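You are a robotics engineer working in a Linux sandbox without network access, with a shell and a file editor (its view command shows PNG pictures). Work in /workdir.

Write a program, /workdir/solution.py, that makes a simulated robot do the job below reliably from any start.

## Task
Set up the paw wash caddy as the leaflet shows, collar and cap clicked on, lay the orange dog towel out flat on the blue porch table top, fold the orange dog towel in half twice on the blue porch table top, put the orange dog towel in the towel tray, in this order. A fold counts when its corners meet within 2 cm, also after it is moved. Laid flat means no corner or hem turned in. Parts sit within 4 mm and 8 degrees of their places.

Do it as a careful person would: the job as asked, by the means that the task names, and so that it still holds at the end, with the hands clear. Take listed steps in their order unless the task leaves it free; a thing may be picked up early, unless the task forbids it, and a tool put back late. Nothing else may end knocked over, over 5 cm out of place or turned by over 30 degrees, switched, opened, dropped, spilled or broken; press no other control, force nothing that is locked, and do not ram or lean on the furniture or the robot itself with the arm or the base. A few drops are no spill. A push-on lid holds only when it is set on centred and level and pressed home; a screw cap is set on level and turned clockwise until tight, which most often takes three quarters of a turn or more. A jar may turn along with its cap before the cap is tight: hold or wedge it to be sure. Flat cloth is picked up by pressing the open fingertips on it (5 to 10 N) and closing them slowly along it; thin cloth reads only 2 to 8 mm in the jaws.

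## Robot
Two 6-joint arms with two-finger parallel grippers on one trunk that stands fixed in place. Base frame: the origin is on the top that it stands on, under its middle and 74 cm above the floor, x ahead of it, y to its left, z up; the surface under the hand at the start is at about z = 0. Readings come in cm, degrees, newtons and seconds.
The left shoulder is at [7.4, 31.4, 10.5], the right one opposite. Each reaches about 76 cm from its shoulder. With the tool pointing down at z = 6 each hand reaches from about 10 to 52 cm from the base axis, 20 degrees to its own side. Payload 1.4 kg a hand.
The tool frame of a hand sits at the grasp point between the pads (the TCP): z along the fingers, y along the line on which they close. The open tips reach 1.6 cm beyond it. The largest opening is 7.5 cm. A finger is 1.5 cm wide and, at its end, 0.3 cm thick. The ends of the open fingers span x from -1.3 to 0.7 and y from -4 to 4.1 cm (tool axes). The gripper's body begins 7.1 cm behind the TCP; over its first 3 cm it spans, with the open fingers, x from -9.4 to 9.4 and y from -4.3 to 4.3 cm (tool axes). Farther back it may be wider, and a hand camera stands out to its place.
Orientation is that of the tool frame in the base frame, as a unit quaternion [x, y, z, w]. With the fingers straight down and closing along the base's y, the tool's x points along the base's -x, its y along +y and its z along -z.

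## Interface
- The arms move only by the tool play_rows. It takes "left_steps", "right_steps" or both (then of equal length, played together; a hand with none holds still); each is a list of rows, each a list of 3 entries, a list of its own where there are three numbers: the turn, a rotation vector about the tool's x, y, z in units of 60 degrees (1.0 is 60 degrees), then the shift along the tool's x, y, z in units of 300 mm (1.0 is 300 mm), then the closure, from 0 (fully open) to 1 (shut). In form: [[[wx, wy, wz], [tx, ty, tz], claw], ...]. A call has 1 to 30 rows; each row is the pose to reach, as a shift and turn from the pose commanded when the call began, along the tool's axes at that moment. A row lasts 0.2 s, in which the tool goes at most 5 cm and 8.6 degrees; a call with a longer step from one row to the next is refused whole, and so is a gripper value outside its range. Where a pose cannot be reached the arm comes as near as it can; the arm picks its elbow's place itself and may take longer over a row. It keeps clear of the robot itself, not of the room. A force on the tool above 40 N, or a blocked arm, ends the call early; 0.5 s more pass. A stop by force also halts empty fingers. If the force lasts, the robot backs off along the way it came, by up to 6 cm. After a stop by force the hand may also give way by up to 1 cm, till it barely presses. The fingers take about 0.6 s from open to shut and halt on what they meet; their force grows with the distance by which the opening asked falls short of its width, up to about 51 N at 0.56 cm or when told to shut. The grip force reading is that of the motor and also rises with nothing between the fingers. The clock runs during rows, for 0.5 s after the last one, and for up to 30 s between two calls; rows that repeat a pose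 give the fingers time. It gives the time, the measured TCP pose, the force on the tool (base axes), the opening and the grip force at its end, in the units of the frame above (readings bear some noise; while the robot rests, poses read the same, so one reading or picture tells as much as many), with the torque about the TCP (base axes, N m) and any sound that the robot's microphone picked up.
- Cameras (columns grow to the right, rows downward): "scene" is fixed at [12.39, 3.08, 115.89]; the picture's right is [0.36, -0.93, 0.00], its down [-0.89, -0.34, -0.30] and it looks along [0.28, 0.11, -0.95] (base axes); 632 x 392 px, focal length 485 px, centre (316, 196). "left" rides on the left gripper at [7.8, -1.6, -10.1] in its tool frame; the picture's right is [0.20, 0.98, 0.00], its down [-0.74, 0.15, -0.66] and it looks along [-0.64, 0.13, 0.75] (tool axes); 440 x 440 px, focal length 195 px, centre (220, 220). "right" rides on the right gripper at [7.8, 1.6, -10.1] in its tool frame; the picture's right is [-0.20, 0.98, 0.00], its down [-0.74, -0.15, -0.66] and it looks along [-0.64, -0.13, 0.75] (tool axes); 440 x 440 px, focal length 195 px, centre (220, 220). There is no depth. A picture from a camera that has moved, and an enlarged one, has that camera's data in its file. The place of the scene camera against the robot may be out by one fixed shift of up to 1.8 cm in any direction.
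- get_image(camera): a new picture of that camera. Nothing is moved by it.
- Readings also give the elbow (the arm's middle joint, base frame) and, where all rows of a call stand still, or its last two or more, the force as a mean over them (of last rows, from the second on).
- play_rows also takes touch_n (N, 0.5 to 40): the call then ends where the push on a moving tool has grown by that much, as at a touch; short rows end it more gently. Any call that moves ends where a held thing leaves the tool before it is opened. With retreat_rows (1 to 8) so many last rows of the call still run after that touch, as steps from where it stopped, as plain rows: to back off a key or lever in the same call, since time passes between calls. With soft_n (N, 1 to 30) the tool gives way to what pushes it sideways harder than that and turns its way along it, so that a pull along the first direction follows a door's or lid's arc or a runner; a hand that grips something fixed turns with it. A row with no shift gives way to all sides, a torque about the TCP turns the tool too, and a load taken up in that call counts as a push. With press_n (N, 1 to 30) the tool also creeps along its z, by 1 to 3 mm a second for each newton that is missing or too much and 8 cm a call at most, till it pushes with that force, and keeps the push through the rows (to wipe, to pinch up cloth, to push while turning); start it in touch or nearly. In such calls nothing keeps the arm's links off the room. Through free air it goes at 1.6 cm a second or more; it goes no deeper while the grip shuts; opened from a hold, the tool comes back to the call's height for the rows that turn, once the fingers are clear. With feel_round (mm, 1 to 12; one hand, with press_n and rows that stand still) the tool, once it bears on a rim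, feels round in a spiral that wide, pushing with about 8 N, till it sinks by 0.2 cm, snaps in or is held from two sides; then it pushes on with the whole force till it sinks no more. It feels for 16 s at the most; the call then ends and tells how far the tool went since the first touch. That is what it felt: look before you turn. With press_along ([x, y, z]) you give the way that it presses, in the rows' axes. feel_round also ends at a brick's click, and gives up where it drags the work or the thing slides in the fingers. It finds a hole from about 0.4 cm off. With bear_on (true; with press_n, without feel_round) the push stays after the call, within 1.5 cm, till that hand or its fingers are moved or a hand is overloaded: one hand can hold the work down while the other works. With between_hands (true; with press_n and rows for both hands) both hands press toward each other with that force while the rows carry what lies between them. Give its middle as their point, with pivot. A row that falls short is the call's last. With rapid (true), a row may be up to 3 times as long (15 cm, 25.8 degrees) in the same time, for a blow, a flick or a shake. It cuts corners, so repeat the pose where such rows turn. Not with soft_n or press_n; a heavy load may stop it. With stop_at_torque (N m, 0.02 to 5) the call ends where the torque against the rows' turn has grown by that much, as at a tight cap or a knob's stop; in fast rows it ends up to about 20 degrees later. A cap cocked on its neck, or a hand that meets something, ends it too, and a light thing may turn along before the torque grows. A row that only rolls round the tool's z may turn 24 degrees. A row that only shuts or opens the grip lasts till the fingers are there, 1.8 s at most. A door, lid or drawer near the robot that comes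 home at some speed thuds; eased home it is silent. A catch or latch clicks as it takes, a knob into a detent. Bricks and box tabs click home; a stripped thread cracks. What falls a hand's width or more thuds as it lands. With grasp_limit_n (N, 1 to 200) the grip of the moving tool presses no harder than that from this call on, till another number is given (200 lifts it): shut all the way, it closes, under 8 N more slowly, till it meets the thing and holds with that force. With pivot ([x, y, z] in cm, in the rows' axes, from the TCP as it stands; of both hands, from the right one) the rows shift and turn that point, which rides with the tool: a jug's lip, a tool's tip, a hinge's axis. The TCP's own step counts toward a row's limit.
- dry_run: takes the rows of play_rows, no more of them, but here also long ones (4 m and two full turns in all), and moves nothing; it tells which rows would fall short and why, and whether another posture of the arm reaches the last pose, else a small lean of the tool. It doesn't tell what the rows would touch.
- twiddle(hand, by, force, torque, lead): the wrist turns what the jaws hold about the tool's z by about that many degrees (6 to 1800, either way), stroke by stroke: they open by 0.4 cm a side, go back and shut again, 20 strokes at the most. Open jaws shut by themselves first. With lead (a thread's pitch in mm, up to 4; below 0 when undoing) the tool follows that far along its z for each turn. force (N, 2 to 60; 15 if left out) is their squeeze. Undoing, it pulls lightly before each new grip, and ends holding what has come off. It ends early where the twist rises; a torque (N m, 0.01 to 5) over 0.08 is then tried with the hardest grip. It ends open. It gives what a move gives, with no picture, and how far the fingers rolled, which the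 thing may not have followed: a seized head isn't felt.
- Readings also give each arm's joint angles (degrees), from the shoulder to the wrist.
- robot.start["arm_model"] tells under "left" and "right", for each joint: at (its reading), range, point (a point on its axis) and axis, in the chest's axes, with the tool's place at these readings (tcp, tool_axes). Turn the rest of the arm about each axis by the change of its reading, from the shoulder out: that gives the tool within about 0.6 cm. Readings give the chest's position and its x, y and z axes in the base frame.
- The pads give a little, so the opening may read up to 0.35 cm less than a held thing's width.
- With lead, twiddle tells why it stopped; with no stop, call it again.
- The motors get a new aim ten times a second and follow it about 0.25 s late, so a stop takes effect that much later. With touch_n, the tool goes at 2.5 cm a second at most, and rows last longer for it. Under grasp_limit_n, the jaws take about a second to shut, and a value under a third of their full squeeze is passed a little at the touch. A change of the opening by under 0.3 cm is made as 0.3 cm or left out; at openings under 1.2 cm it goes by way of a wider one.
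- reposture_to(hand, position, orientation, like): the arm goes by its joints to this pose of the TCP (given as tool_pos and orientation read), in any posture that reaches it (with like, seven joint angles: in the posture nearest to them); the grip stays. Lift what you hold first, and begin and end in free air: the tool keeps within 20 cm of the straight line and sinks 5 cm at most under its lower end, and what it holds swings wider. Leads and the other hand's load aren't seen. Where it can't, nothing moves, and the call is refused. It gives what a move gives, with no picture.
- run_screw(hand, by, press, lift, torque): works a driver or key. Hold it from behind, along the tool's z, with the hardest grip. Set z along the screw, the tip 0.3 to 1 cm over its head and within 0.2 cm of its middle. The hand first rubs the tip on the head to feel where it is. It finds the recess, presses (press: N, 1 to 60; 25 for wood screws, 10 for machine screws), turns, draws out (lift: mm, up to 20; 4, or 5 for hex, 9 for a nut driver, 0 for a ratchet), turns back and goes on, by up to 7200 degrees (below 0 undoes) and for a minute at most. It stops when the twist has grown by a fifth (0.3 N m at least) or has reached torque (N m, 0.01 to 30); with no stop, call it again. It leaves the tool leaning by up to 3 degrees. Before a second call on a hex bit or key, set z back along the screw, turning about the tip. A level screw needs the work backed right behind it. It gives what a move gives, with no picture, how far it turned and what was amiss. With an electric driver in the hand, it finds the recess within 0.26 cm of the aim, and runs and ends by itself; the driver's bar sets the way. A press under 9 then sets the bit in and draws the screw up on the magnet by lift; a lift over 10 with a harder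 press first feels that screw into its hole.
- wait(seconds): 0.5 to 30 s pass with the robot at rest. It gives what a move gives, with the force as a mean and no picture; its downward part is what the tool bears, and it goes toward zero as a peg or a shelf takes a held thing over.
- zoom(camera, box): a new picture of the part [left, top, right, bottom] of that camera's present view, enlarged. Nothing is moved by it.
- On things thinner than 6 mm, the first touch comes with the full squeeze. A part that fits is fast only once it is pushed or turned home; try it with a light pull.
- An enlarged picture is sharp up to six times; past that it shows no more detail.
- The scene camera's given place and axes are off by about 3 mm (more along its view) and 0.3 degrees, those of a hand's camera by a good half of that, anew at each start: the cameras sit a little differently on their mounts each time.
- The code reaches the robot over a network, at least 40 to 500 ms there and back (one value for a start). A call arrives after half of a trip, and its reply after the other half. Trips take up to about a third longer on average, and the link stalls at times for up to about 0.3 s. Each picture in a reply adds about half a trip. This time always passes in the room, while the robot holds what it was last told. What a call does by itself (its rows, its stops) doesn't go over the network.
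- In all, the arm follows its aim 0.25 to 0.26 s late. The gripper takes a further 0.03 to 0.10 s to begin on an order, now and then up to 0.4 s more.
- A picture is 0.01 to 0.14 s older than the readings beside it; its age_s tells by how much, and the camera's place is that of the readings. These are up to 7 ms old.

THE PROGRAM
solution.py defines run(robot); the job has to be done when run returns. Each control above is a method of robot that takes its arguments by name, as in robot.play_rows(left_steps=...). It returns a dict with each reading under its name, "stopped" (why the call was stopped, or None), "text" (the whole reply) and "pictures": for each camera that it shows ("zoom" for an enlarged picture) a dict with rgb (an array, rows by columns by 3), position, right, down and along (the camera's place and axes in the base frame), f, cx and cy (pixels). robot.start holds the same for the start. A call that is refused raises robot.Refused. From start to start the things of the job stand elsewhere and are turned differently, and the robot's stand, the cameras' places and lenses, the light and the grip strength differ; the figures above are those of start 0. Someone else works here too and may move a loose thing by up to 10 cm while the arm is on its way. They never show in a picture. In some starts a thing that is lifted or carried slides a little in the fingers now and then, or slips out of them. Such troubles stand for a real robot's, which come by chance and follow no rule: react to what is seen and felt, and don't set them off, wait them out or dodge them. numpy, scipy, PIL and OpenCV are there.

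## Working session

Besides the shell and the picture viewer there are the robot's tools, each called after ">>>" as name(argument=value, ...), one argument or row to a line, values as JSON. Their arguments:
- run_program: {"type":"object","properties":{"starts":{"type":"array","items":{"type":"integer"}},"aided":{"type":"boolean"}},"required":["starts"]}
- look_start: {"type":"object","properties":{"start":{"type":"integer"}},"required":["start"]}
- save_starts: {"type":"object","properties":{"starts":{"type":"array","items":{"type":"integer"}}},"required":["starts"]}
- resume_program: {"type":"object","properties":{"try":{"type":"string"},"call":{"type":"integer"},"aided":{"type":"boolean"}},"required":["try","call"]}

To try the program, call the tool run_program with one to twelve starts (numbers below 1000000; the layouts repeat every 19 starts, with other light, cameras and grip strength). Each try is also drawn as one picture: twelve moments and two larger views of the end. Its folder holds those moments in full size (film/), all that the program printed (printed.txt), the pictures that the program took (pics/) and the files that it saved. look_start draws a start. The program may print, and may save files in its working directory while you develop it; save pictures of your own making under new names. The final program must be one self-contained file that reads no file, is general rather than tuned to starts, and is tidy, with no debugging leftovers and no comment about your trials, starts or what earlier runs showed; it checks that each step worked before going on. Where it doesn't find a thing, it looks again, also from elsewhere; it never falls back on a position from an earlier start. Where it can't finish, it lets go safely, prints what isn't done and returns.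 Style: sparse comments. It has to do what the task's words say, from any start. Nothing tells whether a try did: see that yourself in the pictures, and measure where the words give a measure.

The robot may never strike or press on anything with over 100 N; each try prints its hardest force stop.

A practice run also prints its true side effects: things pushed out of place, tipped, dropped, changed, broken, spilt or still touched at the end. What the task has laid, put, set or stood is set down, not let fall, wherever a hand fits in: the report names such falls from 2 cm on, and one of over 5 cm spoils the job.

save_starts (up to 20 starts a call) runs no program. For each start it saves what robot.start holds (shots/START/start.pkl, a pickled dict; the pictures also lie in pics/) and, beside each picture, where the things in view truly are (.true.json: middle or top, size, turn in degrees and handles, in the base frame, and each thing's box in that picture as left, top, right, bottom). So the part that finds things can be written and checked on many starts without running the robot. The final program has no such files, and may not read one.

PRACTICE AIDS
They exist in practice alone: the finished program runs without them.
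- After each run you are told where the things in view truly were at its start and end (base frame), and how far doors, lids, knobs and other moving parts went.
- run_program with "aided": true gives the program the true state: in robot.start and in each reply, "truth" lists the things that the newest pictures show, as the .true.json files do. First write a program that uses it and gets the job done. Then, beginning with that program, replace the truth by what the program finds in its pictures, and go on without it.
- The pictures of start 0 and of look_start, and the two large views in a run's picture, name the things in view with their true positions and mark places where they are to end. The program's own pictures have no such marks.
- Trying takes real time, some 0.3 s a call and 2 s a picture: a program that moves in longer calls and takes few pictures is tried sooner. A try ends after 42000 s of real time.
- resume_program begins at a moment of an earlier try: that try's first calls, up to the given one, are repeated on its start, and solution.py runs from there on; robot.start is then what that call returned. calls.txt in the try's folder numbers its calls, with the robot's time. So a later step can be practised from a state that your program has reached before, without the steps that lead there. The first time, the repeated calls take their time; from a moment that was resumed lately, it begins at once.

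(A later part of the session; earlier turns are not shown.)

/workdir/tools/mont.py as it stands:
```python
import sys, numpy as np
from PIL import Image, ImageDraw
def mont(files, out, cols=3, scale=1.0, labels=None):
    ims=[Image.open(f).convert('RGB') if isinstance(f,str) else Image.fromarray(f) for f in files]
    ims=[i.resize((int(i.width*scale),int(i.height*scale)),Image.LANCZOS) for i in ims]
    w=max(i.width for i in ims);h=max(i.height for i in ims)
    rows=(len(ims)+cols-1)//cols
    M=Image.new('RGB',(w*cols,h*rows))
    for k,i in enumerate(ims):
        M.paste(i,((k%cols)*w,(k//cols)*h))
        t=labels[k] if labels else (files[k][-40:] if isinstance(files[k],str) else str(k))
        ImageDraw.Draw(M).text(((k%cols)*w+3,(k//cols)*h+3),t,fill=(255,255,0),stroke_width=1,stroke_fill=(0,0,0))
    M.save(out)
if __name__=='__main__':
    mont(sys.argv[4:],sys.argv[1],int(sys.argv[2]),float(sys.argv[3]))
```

View /workdir/v/a.png

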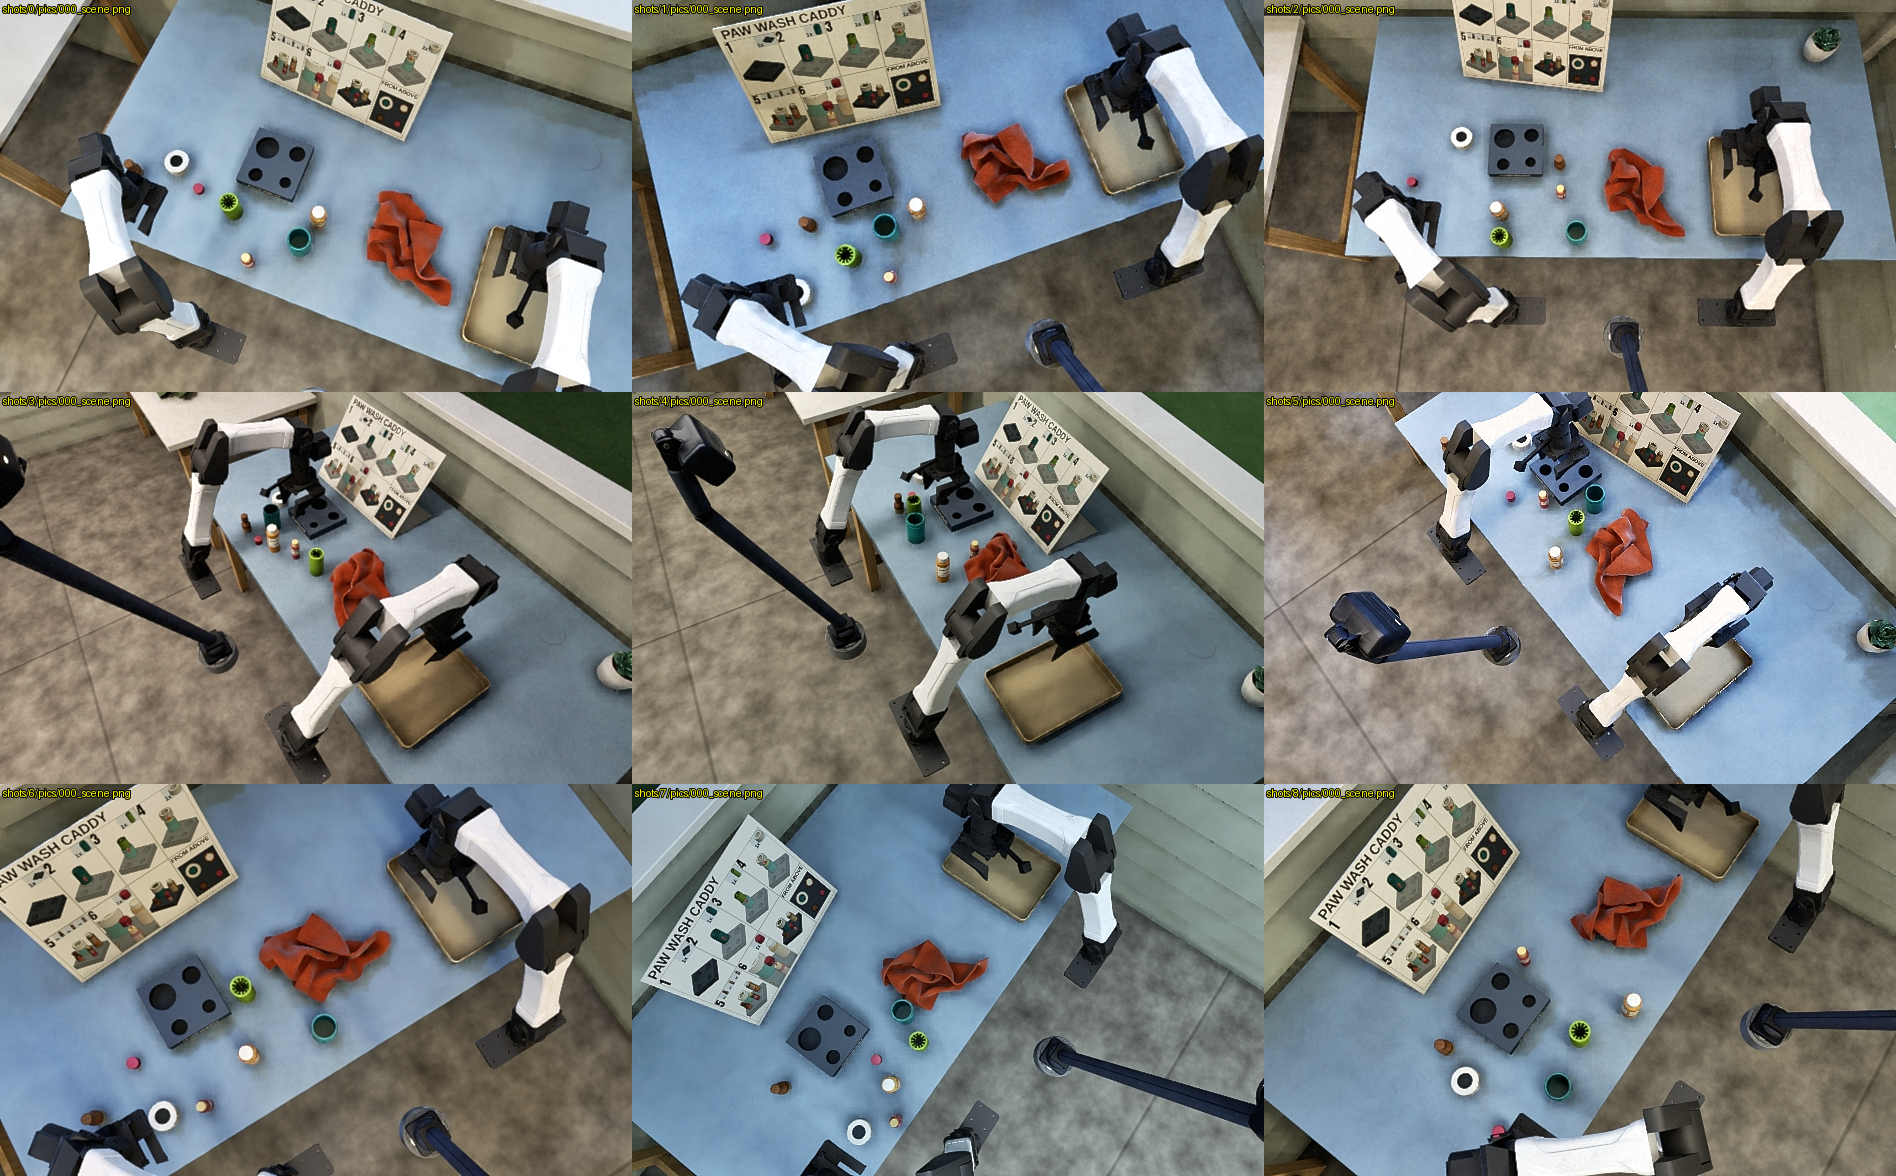

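View /workdir/v/b.png

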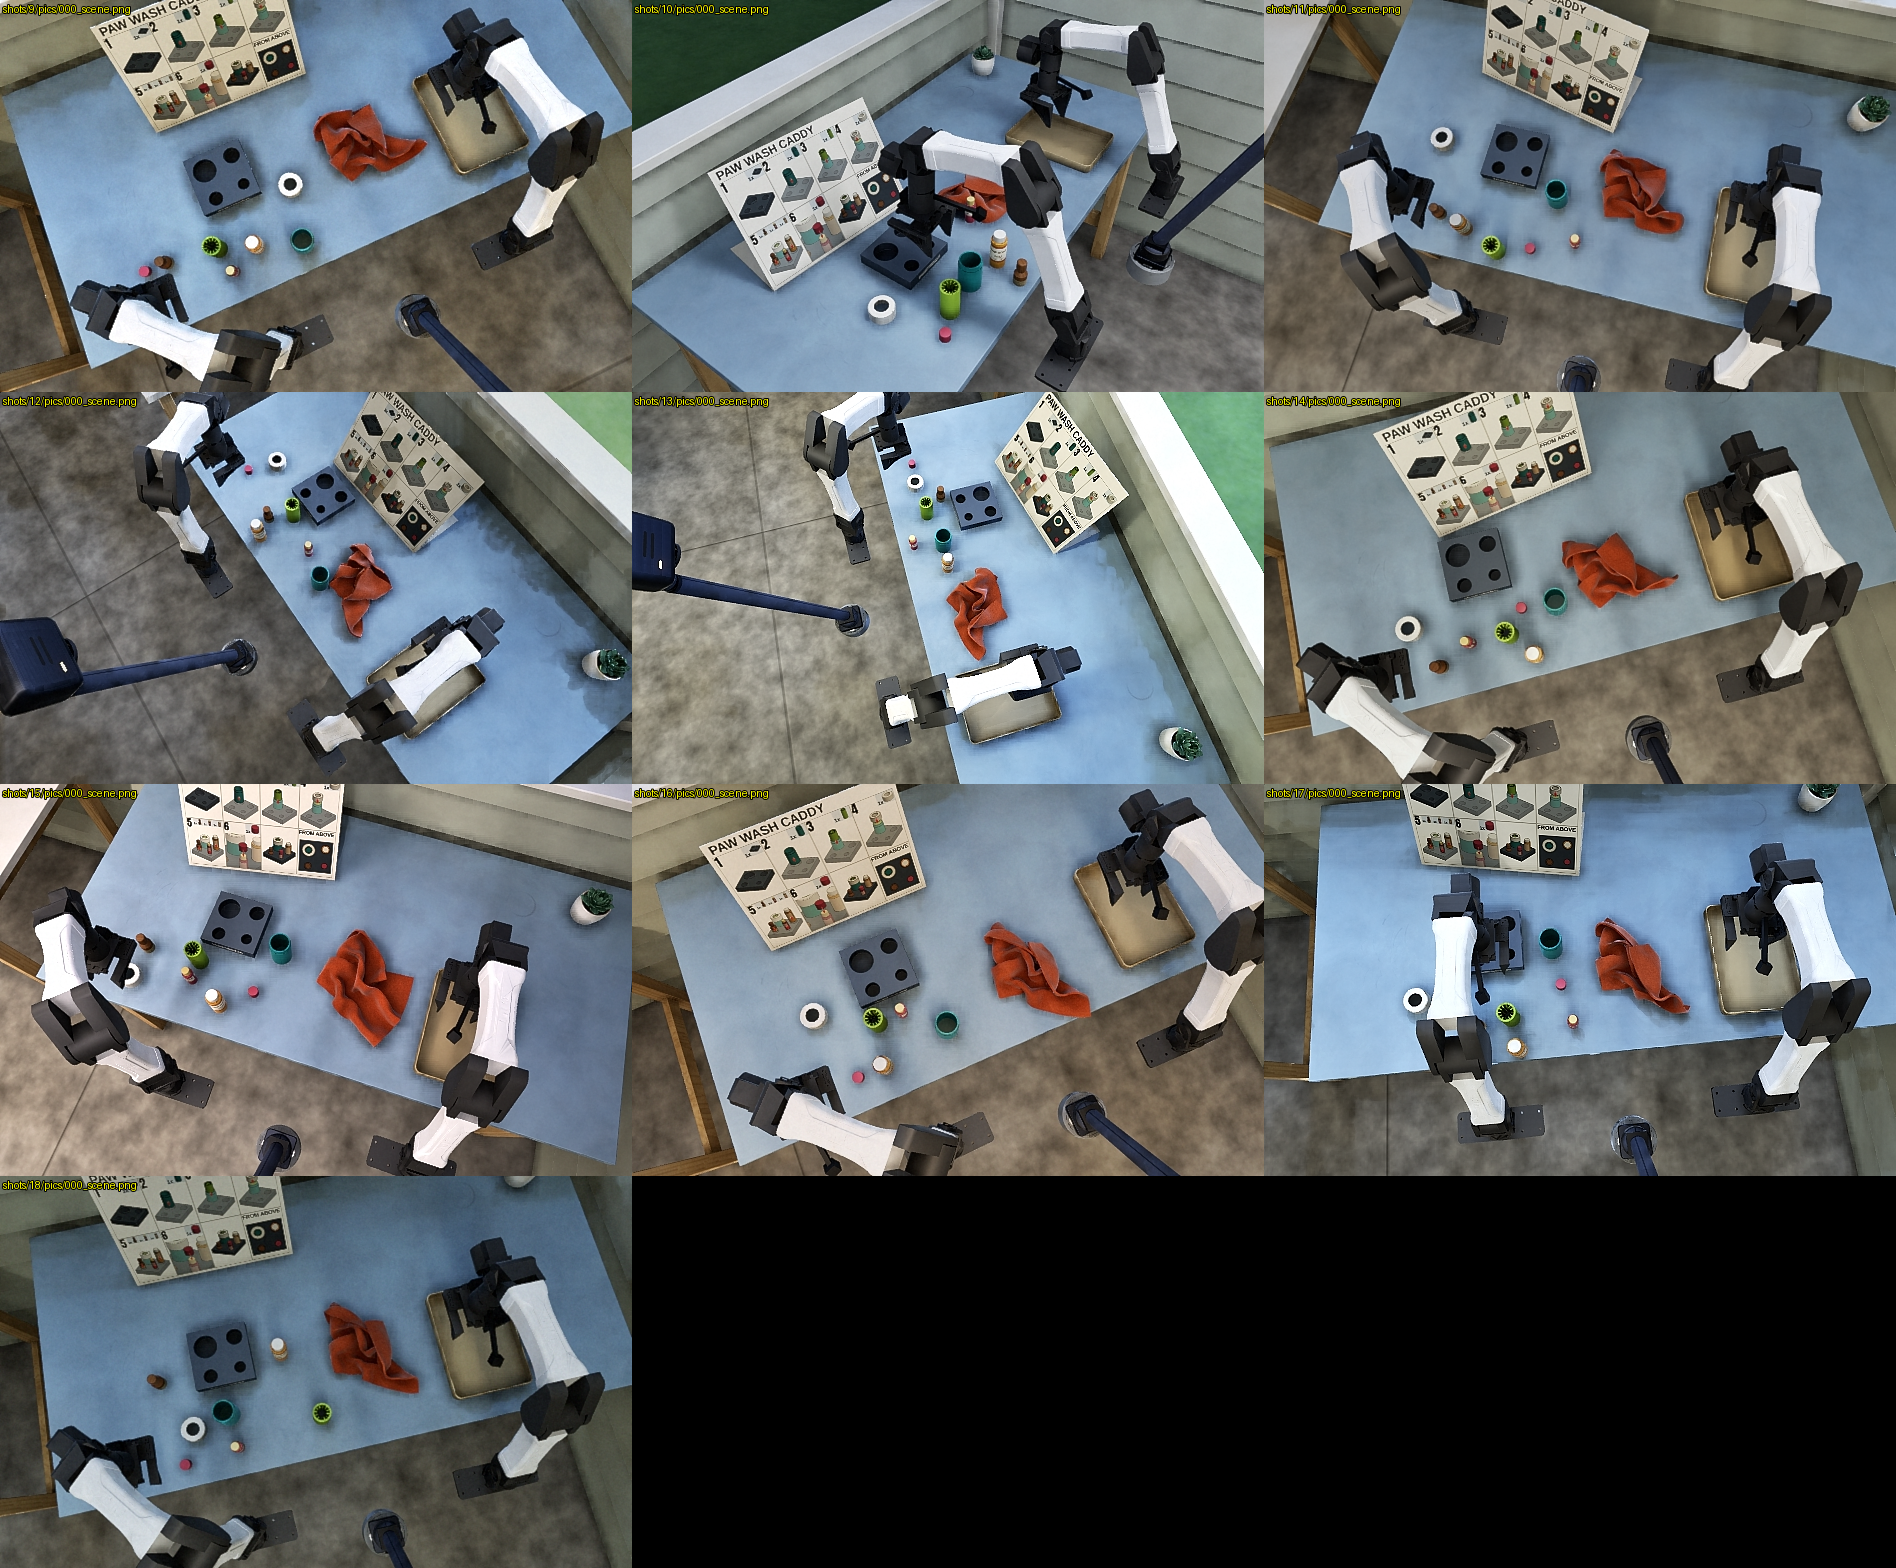

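```bash
cd /workdir && cat > solution.py <<'E'
import numpy as np, time
from PIL import Image
def proj(p, X):
    d=np.array(X,float)-p['position']
    z=d@p['along']
    return np.array([p['cx']+p['f']*(d@p['right'])/z, p['cy']+p['f']*(d@p['down'])/z])
def run(robot):
    print([m for m in dir(robot) if not m.startswith('_')])
    p=robot.start['pictures']['scene']
    print(robot.start.keys())
    for t in robot.start['truth']: print(t)
    def z(name, box):
        t=time.time()
        r=robot.zoom(camera='scene', box=[int(b) for b in box])
        q=r['pictures']['zoom']
        print(name, box, q['rgb'].shape, {k:v for k,v in q.items() if k!='rgb'}, time.time()-t)
        print(r['text'])
        Image.fromarray(q['rgb']).save(f'z_{name}.png')
    z('leaf',[75,0,320,150])
    z('leaf1',[80,10,200,85])
    z('leaf2',[180,0,300,75])
    z('leaf3',[120,65,240,140])
    z('leaf4',[200,45,320,120])
    z('caddy',[170,125,280,225])
    z('parts',[120,190,300,295])
    z('towel',[315,115,450,215])
E
```

```text
(no output)
```

>>> run_program(
  starts=[1],
  aided=true,
)

```text
start 1: the program ran to its end; ended at 1 s after 8 calls; force stops 0; side effects: none; picture: runs/002_start1/film.png
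truly, at the start (base frame, cm): paw washer middle [35.4, 25.7, 4.1], turned -41.0 degrees; paw soap middle [37.3, 17.8, 5.0], turned -82.0 degrees; paw balm stick middle [24.9, 28.3, 3.8], turned 156.0 degrees; mud brush middle [42.4, 42.4, 3.5], turned 105.0 degrees; bristle liner middle [32.1, 35.5, 4.5], turned -106.0 degrees; splash collar middle [28.6, 49.1, 1.4], turned -148.0 degrees; balm cap middle [42.7, 52.8, 1.1], turned -133.0 degrees; orange dog towel middle [42.1, -5.3, 2.3], its own corners [[46.0, -7.9, 0.3], [51.5, 2.0, 0.3], [47.5, -4.9, 6.5], [37.0, -19.8, 0.5]], 25% lying open; blue porch table top top [57.5, 0.0, 0.0], turned -180.0 degrees; tray top [40.0, -35.0, 0.4], turned -90.0 degrees; towel tray middle [40.0, -35.0, 1.5], turned -90.0 degrees; paw wash caddy middle [50.0, 29.5, 1.5], turned -90.0 degrees
truly, at the end (base frame, cm): paw washer middle [35.4, 25.7, 4.1], turned -41.0 degrees; paw soap middle [37.3, 17.8, 5.0], turned -82.0 degrees; paw balm stick middle [24.9, 28.3, 3.8], turned 156.0 degrees; mud brush middle [42.4, 42.4, 3.5], turned 105.0 degrees; bristle liner middle [32.1, 35.5, 4.5], turned -106.0 degrees; splash collar middle [28.6, 49.1, 1.4], turned -148.0 degrees; balm cap middle [42.7, 52.8, 1.1], turned -133.0 degrees; orange dog towel middle [42.1, -5.3, 2.3], its own corners [[46.0, -7.9, 0.3], [51.5, 2.0, 0.3], [47.5, -4.9, 6.5], [37.0, -19.8, 0.5]], 25% lying open; blue porch table top top [57.5, 0.0, 0.0], turned -180.0 degrees; tray top [40.0, -35.0, 0.4], turned -90.0 degrees; towel tray middle [40.0, -35.0, 1.5], turned -90.0 degrees; paw wash caddy middle [50.0, 29.5, 1.5], turned -90.0 degrees
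: 1244.6, 'cx': 621.7, 'cy': 505.6, 'age_s': 0.093} 0.4062535762786865
2.58 times; it has an f, cx and cy of its own
leaf1 [80, 10, 200, 85] (392, 632, 3) {'position': array([ 16.9 ,  17.65, 112.39]), 'right': array([-0.3302, -0.9439,  0.    ]), 'down': array([-0.9232,  0.323 , -0.2084]), 'along': array([ 0.1967, -0.0688, -0.978 ]), 'f': 2521.7, 'cx': 1235.9, 'cy': 972.2, 'age_s': 0.107} 0.3800499439239502
5.23 times; it has an f, cx and cy of its own
leaf2 [180, 0, 300, 75] (392, 632, 3) {'position': array([ 16.9 ,  17.65, 112.39]), 'right': array([-0.3302, -0.9439,  0.    ]), 'down': array([-0.9232,  0.323 , -0.2084]), 'along': array([ 0.1967, -0.0688, -0.978 ]), 'f': 2521.7, 'cx': 713.2, 'cy': 1024.4, 'age_s': 0.111} 0.3580436706542969
5.23 times; it has an f, cx and cy of its own
leaf3 [120, 65, 240, 140] (392, 632, 3) {'position': array([ 16.9 ,  17.65, 112.39]), 'right': array([-0.3302, -0.9439,  0.    ]), 'down': array([-0.9232,  0.323 , -0.2084]), 'along': array([ 0.1967, -0.0688, -0.978 ]), 'f': 2521.7, 'cx': 1026.8, 'cy': 684.7, 'age_s': 0.102} 0.3951854705810547
5.23 times; it has an f, cx and cy of its own
leaf4 [200, 45, 320, 120] (392, 632, 3) {'position': array([ 16.9 ,  17.65, 112.39]), 'right': array([-0.3302, -0.9439,  0.    ]), 'down': array([-0.9232,  0.323 , -0.2084]), 'along': array([ 0.1967, -0.0688, -0.978 ]), 'f': 2521.7, 'cx': 608.7, 'cy': 789.2, 'age_s': 0.115} 0.42020630836486816
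5.23 times; it has an f, cx and cy of its own
caddy [170, 125, 280, 225] (392, 632, 3) {'position': array([ 16.9 ,  17.65, 112.39]), 'right': array([-0.3302, -0.9439,  0.    ]), 'down': array([-0.9232,  0.323 , -0.2084]), 'along': array([ 0.1967, -0.0688, -0.978 ]), 'f': 1891.3, 'cx': 672.7, 'cy': 278.3, 'age_s': 0.086} 0.40356874465942383
3.92 times; it has an f, cx and cy of its own
parts [120, 190, 300, 295] (392, 632, 3) {'position': array([ 16.9 ,  17.65, 112.39]), 'right': array([-0.3302, -0.9439,  0.    ]), 'down': array([-0.9232,  0.323 , -0.2084]), 'along': array([ 0.1967, -0.0688, -0.978 ]), 'f': 1694.0, 'cx': 688.2, 'cy': 32.7, 'age_s': 0.087} 0.47691822052001953
3.51 times; it has an f, cx and cy of its own
towel [315, 115, 450, 215] (392, 632, 3) {'position': array([ 16.9 ,  17.65, 112.39]), 'right': array([-0.3302, -0.9439,  0.    ]), 'down': array([-0.9232,  0.323 , -0.2084]), 'along': array([ 0.1967, -0.0688, -0.978 ]), 'f': 1891.3, 'cx': 55.3, 'cy': 317.5, 'age_s': 0.101} 0.4439420700073242
3.92 times; it has an f, cx and cy of its own
```

```bash
cd /workdir && ls -R runs | head -60; head -c 1500 runs/002_start1/printed.txt; cat runs/002_start1/calls.txt; cd runs/002_start1; python3 ../../tools/mont.py ../../v/a.png 2 1.5 z_leaf1.png z_leaf2.png z_leaf3.png z_leaf4.png;  python3 ../../tools/mont.py ../../v/b.png 2 1.5 z_leaf.png z_caddy.png z_parts.png z_towel.png
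```

```text
runs:
002_start1

runs/002_start1:
calls.txt
film
film.png
pics
printed.txt
solution.py
z_caddy.png
z_leaf.png
z_leaf1.png
z_leaf2.png
z_leaf3.png
z_leaf4.png
z_parts.png
z_towel.png

runs/002_start1/film:
00_0s.png
01_0s.png
02_0s.png
03_0s.png
04_0s.png
05_0s.png
06_1s.png
07_1s.png
08_1s.png
09_1s.png
10_1s.png
11_1s.png

runs/002_start1/pics:
000_left.json
000_left.png
000_right.json
000_right.png
000_scene.json
000_scene.png
001_zoom.json
001_zoom.png
002_zoom.json
002_zoom.png
003_zoom.json
003_zoom.png
004_zoom.json
004_zoom.png
005_zoom.json
005_zoom.png
006_zoom.json
006_zoom.png
007_zoom.json
007_zoom.png
008_zoom.json
008_zoom.png
['Refused', 'start']
dict_keys(['stopped', 'text', 'time', 'left_tool_pos', 'left_orientation', 'left_contact_force', 'left_moment', 'left_opening', 'left_gripper_force', 'left_joint angles', 'left_elbow', 'right_tool_pos', 'right_orientation', 'right_contact_force', 'right_moment', 'right_opening', 'right_gripper_force', 'right_joint angles', 'right_elbow', 'chest position', 'chest axes', 'truth', 'pictures', 'arm_model'])
{'name': 'paw washer', 'centre': [35.4, 25.7, 4.1], 'size': [5.6, 5.6, 8.2], 'yaw': -41.0, 'tilt': 0, 'foot_top_z': [0.0, 8.2]}
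{'name': 'paw soap', 'centre': [37.3, 17.8, 5.0], 'size': [3.8, 3.8, 10.0], 'yaw': -82.0, 'tilt': 0, 'foot_top_z': [0.0, 10.0]}
{'name': 'paw balm stick', 'centre': [24.9, 28.3, 3.8], 'size': [2.6, 2.6, 7.5], 'yaw': 156.0, 'tilt': 0, 'foot_top_z': [0.0, 7.5]}
{'name': 'mud brush', 'centre': [42.4, 42.4, 3.5], 'size': [3.2, 3.2, 7.0], 'yaw': 105.0, 'tilt': 0, 'foot_top_z': [0.0, 7.0]}
{'name': 'bristle liner', 'centre': [32.1, 35.5, 4.5], 'size': [4.4, 4.4, 8.9], 'yaw': -106.0, 'tilt': 0, 'foot_top_z': [0.0, 8.9]}
{'name': 'splash collar', 'centre': [28.6, 49.1, 1.4], 'size': [6.0, 5.8, 2.7], 'yaw': -148.0, 'tilt': 0, 'foot_top_z': [0.0, 2.7]}
{'name': 'balm cap', 'centre': [42.7, 52.8, 1.1], 'size': [2.6, 2.6, 2.1], 'yaw': -133.0, 'tilt': 0, 'foot_top_z': [0.0, 2.1]}
{'name': 'orange dog towel', 'centre': [42.1, -5.3, 2.3], 'corners': [[49.6, -11.8, 2.0], [51.5, 2.0, 0.3], [33.5, 0.3, 1.0], [34.0, -18.7, 0.3]], 'top_z': 6.6, 'own_1 0.0 s zoom
2 0.2 s zoom
3 0.4 s zoom
4 0.6 s zoom
5 0.8 s zoom
6 0.9 s zoom
7 1.1 s zoom
8 1.3 s zoom
```

View /workdir/v/a.png

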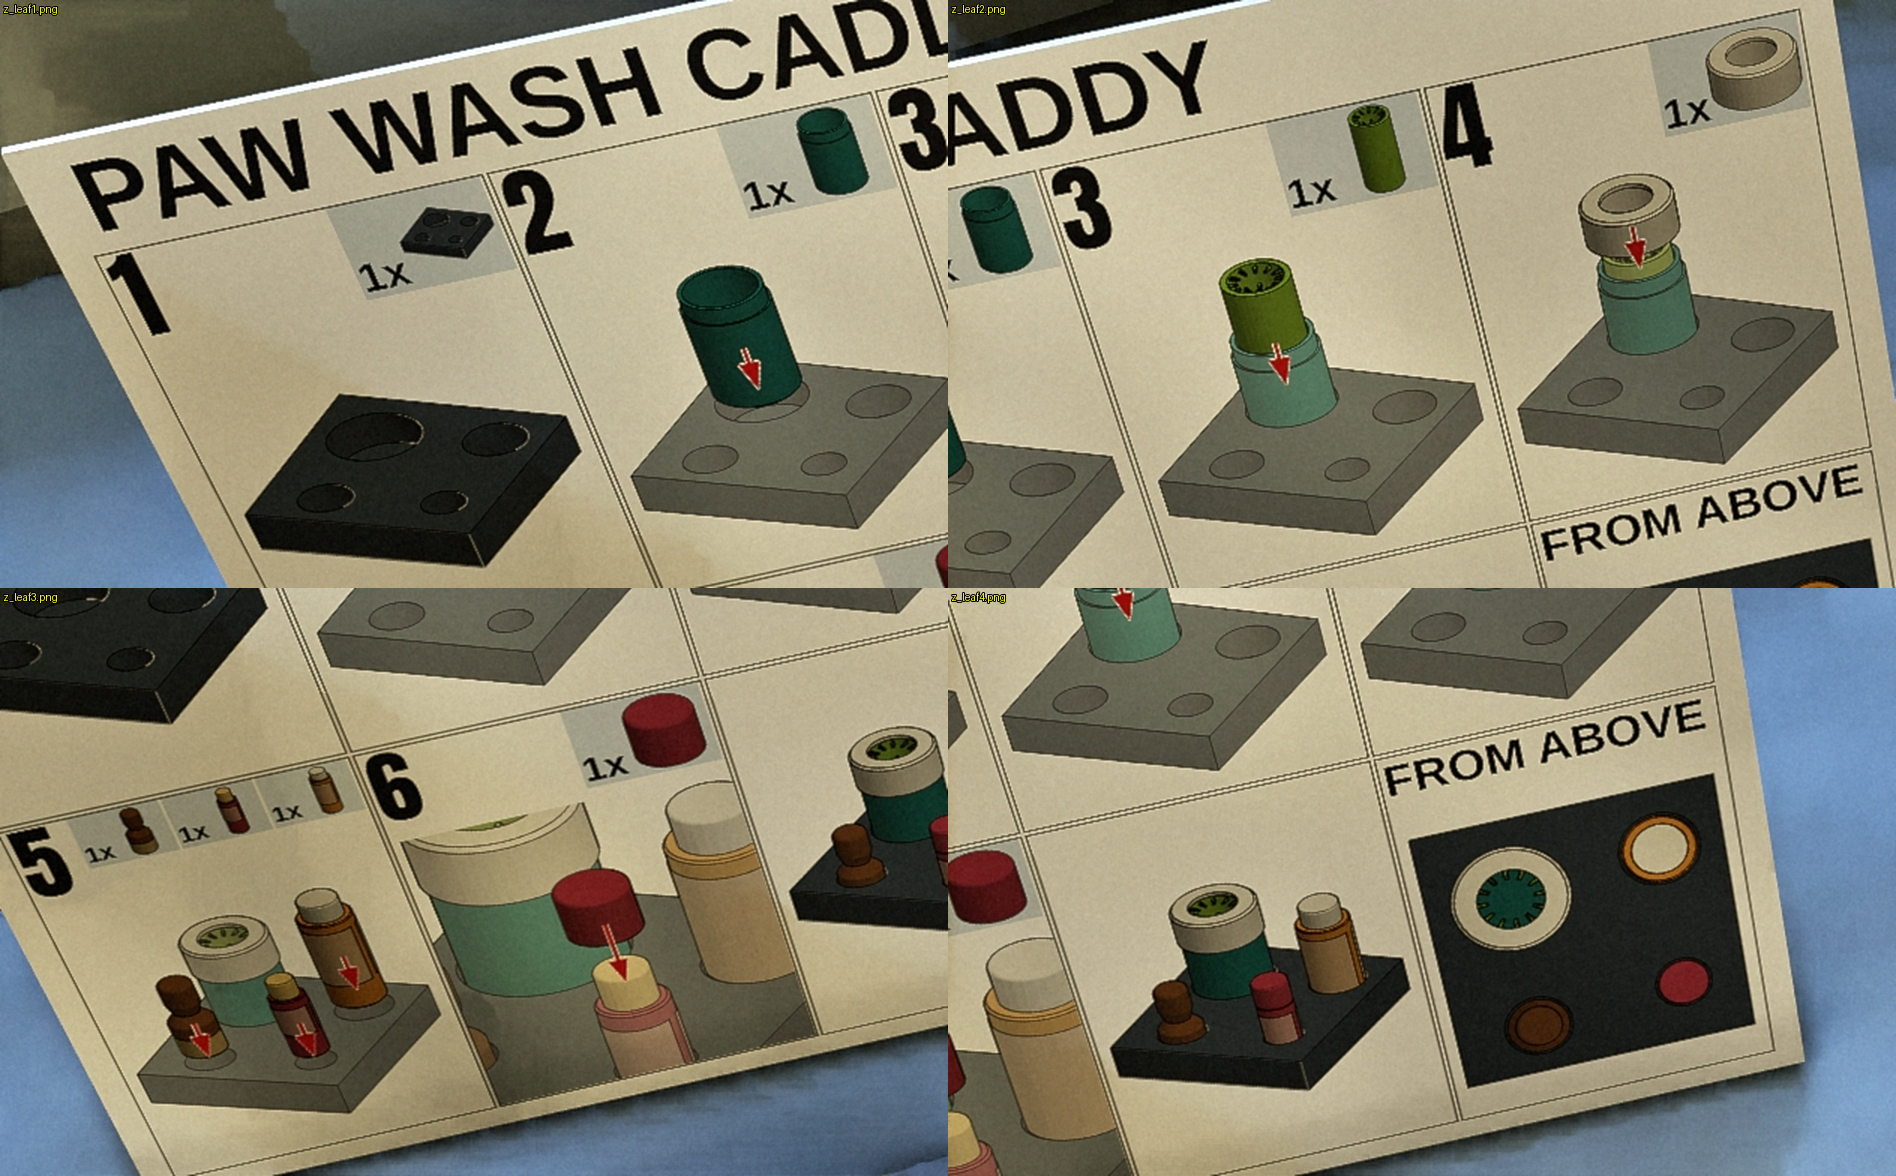

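View /workdir/v/b.png

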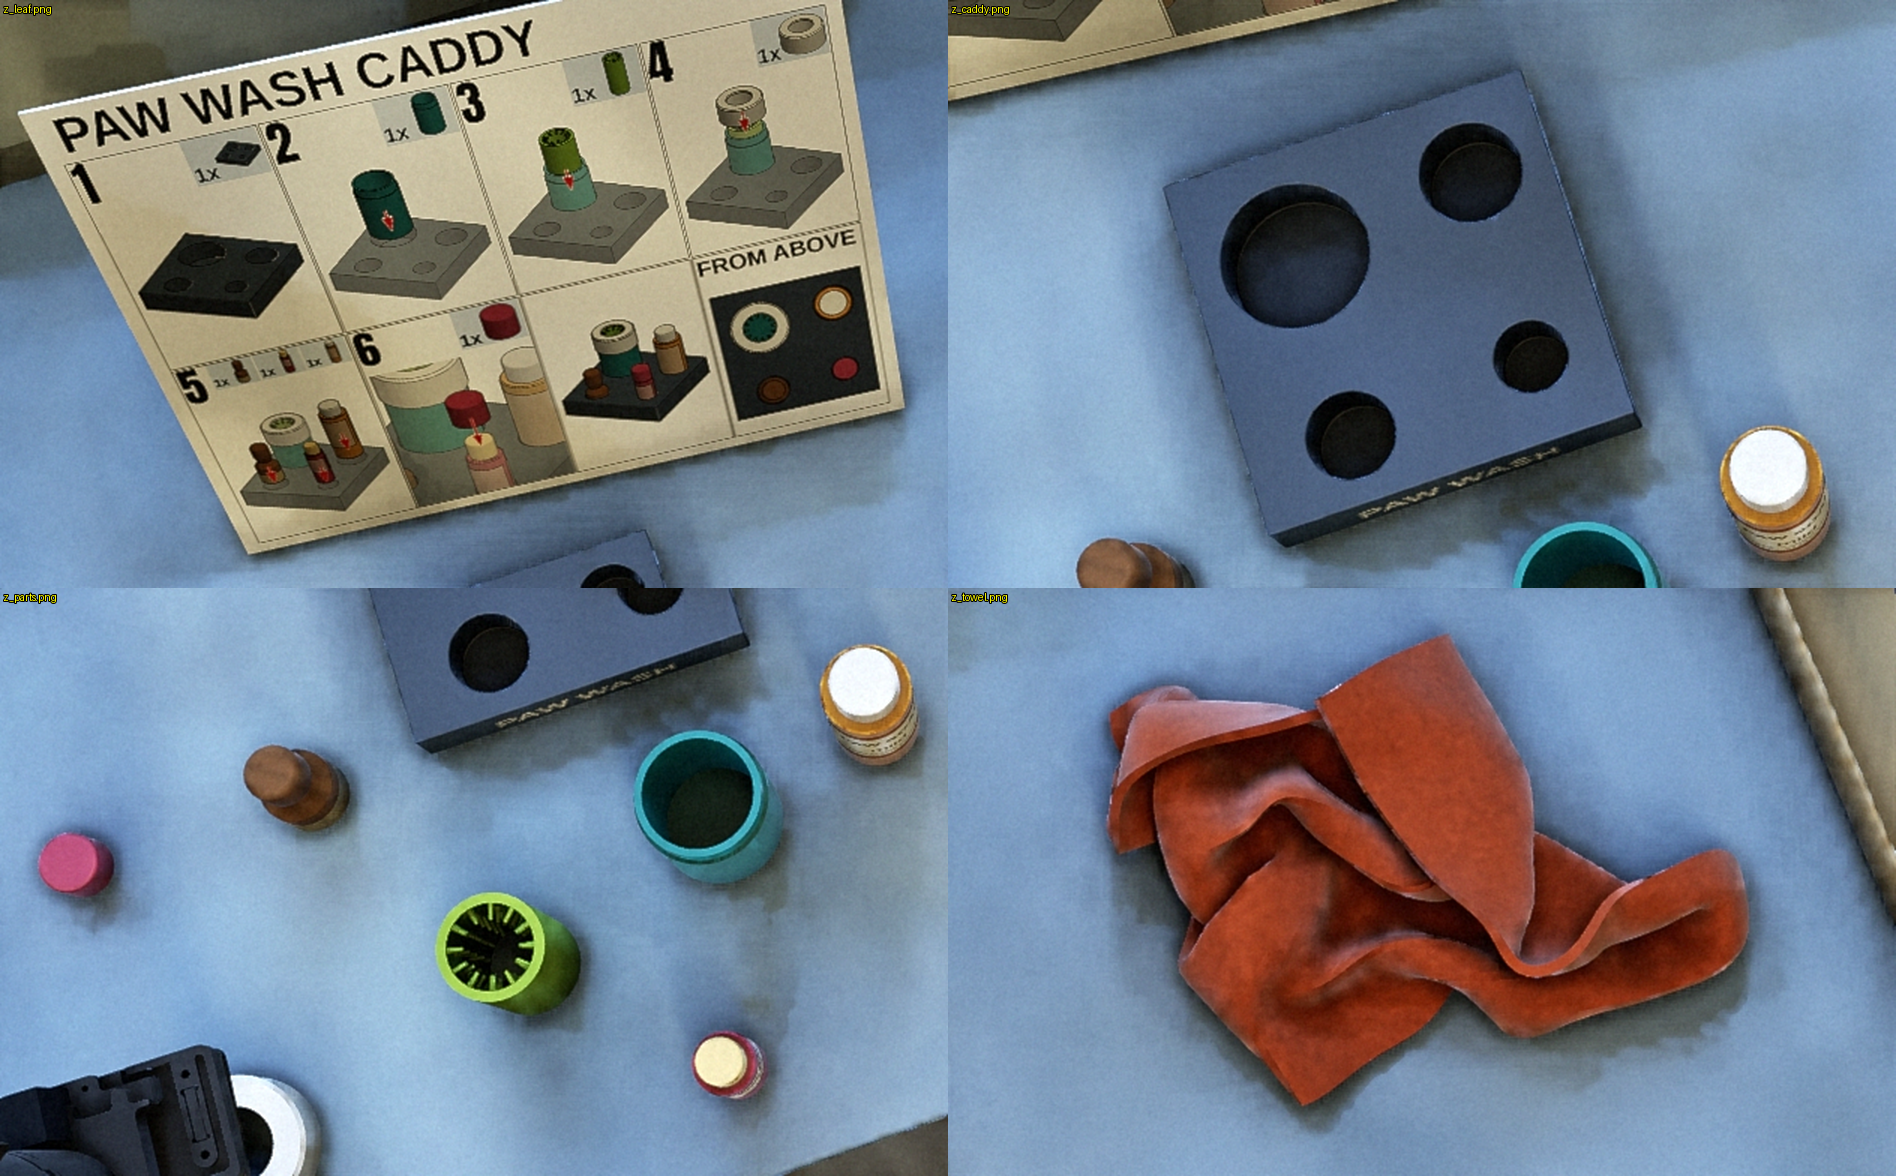

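```bash
cd /workdir
cat > solution.py <<'E'
import numpy as np, time, pickle
from scipy.spatial.transform import Rotation as Rot
def pose(r,h): return np.array(r[h+'_tool_pos']), Rot.from_quat(r[h+'_orientation']).as_matrix()
DOWN=np.diag([-1.,1,-1])
def ori(yaw,pitch=0): return Rot.from_euler('z',yaw,degrees=True).as_matrix()@Rot.from_euler('y',-pitch,degrees=True).as_matrix()@DOWN
def run(robot):
    st={'r':robot.start}
    log=[]
    def move(h,p,R,claw=0,step=3.0,**kw):
        p0,R0=pose(st['r'],h)
        d=R0.T@(np.array(p)-p0); w=Rot.from_matrix(R0.T@R).as_rotvec(degrees=True)
        n=int(max(1,np.ceil(np.linalg.norm(d)/step),np.ceil(np.linalg.norm(w)/8)))
        rows=[[list(w*k/n/60),list(d*k/n/30),claw] for k in range(1,n+1)]
        t=time.time()
        r=robot.play_rows(**{h+'_steps':rows},**kw)
        st['r']=r
        p1,R1=pose(r,h)
        print('move',h,np.round(p,2),'err',np.round(p1-p,2),np.round(Rot.from_matrix(R1@R.T).as_rotvec(degrees=True),2),'F',r[h+'_contact_force'],'t',r['time'],'real',round(time.time()-t,2),list(r['pictures']), r['stopped'])
        return r
    def pic(c):
        t=time.time()
        r=robot.get_image(camera=c)
        print('pic real',round(time.time()-t,2))
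        log.append((st['r'],r))
        return r
    r=move('left',[22,50,24],ori(45))
    print(r['text']); print(r.keys())
    for p,y,pi in [([46,29.5,22],0,0),([46,29.5,14],0,0),([50,29.5,14],0,0),([50,29.5,14],45,0),([50,29.5,14],-45,0),([50,29.5,14],90,0),([50,29.5,14],0,0),([54,33,14],0,0),([46,25,14],0,0),([50,29.5,18],0,20),([50,29.5,18],0,-20),([50,29.5,6],0,0)]:
        move('left',p,ori(y,pi))
        move('left',p,ori(y,pi))
        r=pic('left')
    print(r['text']); print(r.keys())
    r=robot.zoom(camera='left',box=[150,120,300,270]); print(r['text'],r['pictures']['zoom']['rgb'].shape)
    r=robot.dry_run(left_steps=[[[0,0,0],[-1,0,0],0]]); print(r)
    pickle.dump(log,open('log.pkl','wb'))
E
```

```text
(no output)
```

>>> run_program(
  starts=[1],
  aided=true,
)

```text
start 1: the program ran to its end; ended at 24 s after 39 calls; force stops 0; side effects: none; picture: runs/003_start1/film.png
truly, at the start (base frame, cm): paw washer middle [35.4, 25.7, 4.1], turned -41.0 degrees; paw soap middle [37.3, 17.8, 5.0], turned -82.0 degrees; paw balm stick middle [24.9, 28.3, 3.8], turned 156.0 degrees; mud brush middle [42.4, 42.4, 3.5], turned 105.0 degrees; bristle liner middle [32.1, 35.5, 4.5], turned -106.0 degrees; splash collar middle [28.6, 49.1, 1.4], turned -148.0 degrees; balm cap middle [42.7, 52.8, 1.1], turned -133.0 degrees; orange dog towel middle [42.1, -5.3, 2.3], its own corners [[46.0, -7.9, 0.3], [51.5, 2.0, 0.3], [47.5, -4.9, 6.5], [37.0, -19.8, 0.5]], 25% lying open; blue porch table top top [57.5, 0.0, 0.0], turned -180.0 degrees; tray top [40.0, -35.0, 0.4], turned -90.0 degrees; towel tray middle [40.0, -35.0, 1.5], turned -90.0 degrees; paw wash caddy middle [50.0, 29.5, 1.5], turned -90.0 degrees
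truly, at the end (base frame, cm): paw washer middle [35.4, 25.7, 4.1], turned -41.0 degrees; paw soap middle [37.3, 17.8, 5.0], turned -82.0 degrees; paw balm stick middle [24.9, 28.3, 3.8], turned 156.0 degrees; mud brush middle [42.4, 42.4, 3.5], turned 105.0 degrees; splash collar middle [28.6, 49.1, 1.4], turned -148.0 degrees; balm cap middle [42.7, 52.8, 1.1], turned -133.0 degrees; orange dog towel middle [42.1, -5.3, 2.3], its own corners [[46.0, -7.9, 0.3], [51.5, 2.0, 0.3], [47.5, -4.9, 6.5], [37.0, -19.8, 0.5]], 25% lying open; blue porch table top top [57.5, 0.0, 0.0], turned -180.0 degrees; tray top [40.0, -35.0, 0.4], turned -90.0 degrees; paw wash caddy middle [50.0, 29.5, 1.5], turned -90.0 degrees; towel tray middle [40.0, -35.0, 1.5], turned -90.0 degrees; leaflet middle [72.4, 24.0, 13.3], turned -96.0 degrees
[-0.77  0.05 -0.03] [ 0.23  1.03 -0.92] F [-2.5, 0.9, -0.4] t 23.1 real 0.87 [] None
move left [50.  29.5  6. ] err [0.21 0.03 0.05] [ 0.23 -0.46 -0.34] F [-3.7, 0.2, -1.4] t 24.1 real 0.56 [] None
pic real 0.4
taken
dict_keys(['stopped', 'text', 'taken', 'truth', 'pictures'])
2.93 times; it has an f, cx and cy of its own (440, 440, 3)
{'stopped': None, 'text': 'left hand would fall short: row 1 (row 1: joint 4 at its end (1 is at the shoulder); short by 29.5 cm and 0.0 degrees; no clear posture reaches the last pose from here)', 'left hand would fall short': 'row 1 (row 1: joint 4 at its end (1 is at the shoulder); short by 29.5 cm and 0.0 degrees; no clear posture reaches the last pose from here)', 'truth': [{'name': 'paw washer', 'centre': [35.4, 25.7, 4.1], 'size': [5.6, 5.6, 8.2], 'yaw': -41.0, 'tilt': 0, 'foot_top_z': [0.0, 8.2]}, {'name': 'paw soap', 'centre': [37.3, 17.8, 5.0], 'size': [3.8, 3.8, 10.0], 'yaw': -82.0, 'tilt': 0, 'foot_top_z':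 [0.0, 10.0]}, {'name': 'paw balm stick', 'centre': [24.9, 28.3, 3.8], 'size': [2.6, 2.6, 7.5], 'yaw': 156.0, 'tilt': 0, 'foot_top_z': [0.0, 7.5]}, {'name': 'mud brush', 'centre': [42.4, 42.4, 3.5], 'size': [3.2, 3.2, 7.0], 'yaw': 105.0, 'tilt': 0, 'foot_top_z': [0.0, 7.0]}, {'name': 'bristle liner', 'centre': [32.1, 35.5, 4.5], 'size': [4.4, 4.4, 8.9], 'yaw': -106.0, 'tilt': 0, 'foot_top_z': [0.0, 8.9]}, {'name': 'splash collar', 'centre': [28.6, 49.1, 1.4], 'size': [6.0, 5.8, 2.7], 'yaw': -148.0, 'tilt': 0, 'foot_top_z': [0.0, 2.7]}, {'name': 'balm cap', 'centre': [42.7, 52.8, 1.1], 'size': [2.6, 2.6, 2.1], 'yaw': -133.0, 'tilt': 0, 'foot_top_z': [0.0, 2.1]}, {'name': 'orange dog towel', 'centre': [42.1, -5.3, 2.3], 'corners': [[49.6, -11.8, 2.0], [51.5, 2.0, 0.3], [33.5, 0.3, 1.0], [34.0, -18.7, 0.3]], 'top_z': 6.6, 'own_corners': [[46.0, -7.9, 0.3], [51.5, 2.0, 0.3], [47.5, -4.9, 6.5], [37.0, -19.8, 0.5]], 'lies_open': 0.25}, {'name': 'blue porch table top', 'top': [57.5, 0.0, 0.0], 'size': [148.0, 73.0], 'yaw': -180.0}, {'name': 'tray', 'top': [40.0, -35.0, 0.4], 'size': [19.4, 27.4], 'yaw': -90.0}, {'name': 'paw wash caddy', 'centre': [50.0, 29.5, 1.5], 'size': [15.0, 15.0, 3.0], 'yaw': -90.0, 'tilt': 0, 'foot_top_z': [0.0, 3.0]}, {'name': 'towel tray', 'centre': [40.0, -35.0, 1.5], 'size': [20.0, 28.0, 3.0], 'yaw': -90.0, 'tilt': 0, 'foot_top_z': [0.0, 3.0]}, {'name': 'leaflet', 'centre': [72.4, 24.0, 13.3], 'size': [42.0, 19.3, 26.5], 'yaw': -96.0, 'tilt': 0, 'foot_top_z': [0.0, 26.5]}], 'pictures': {}}
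```

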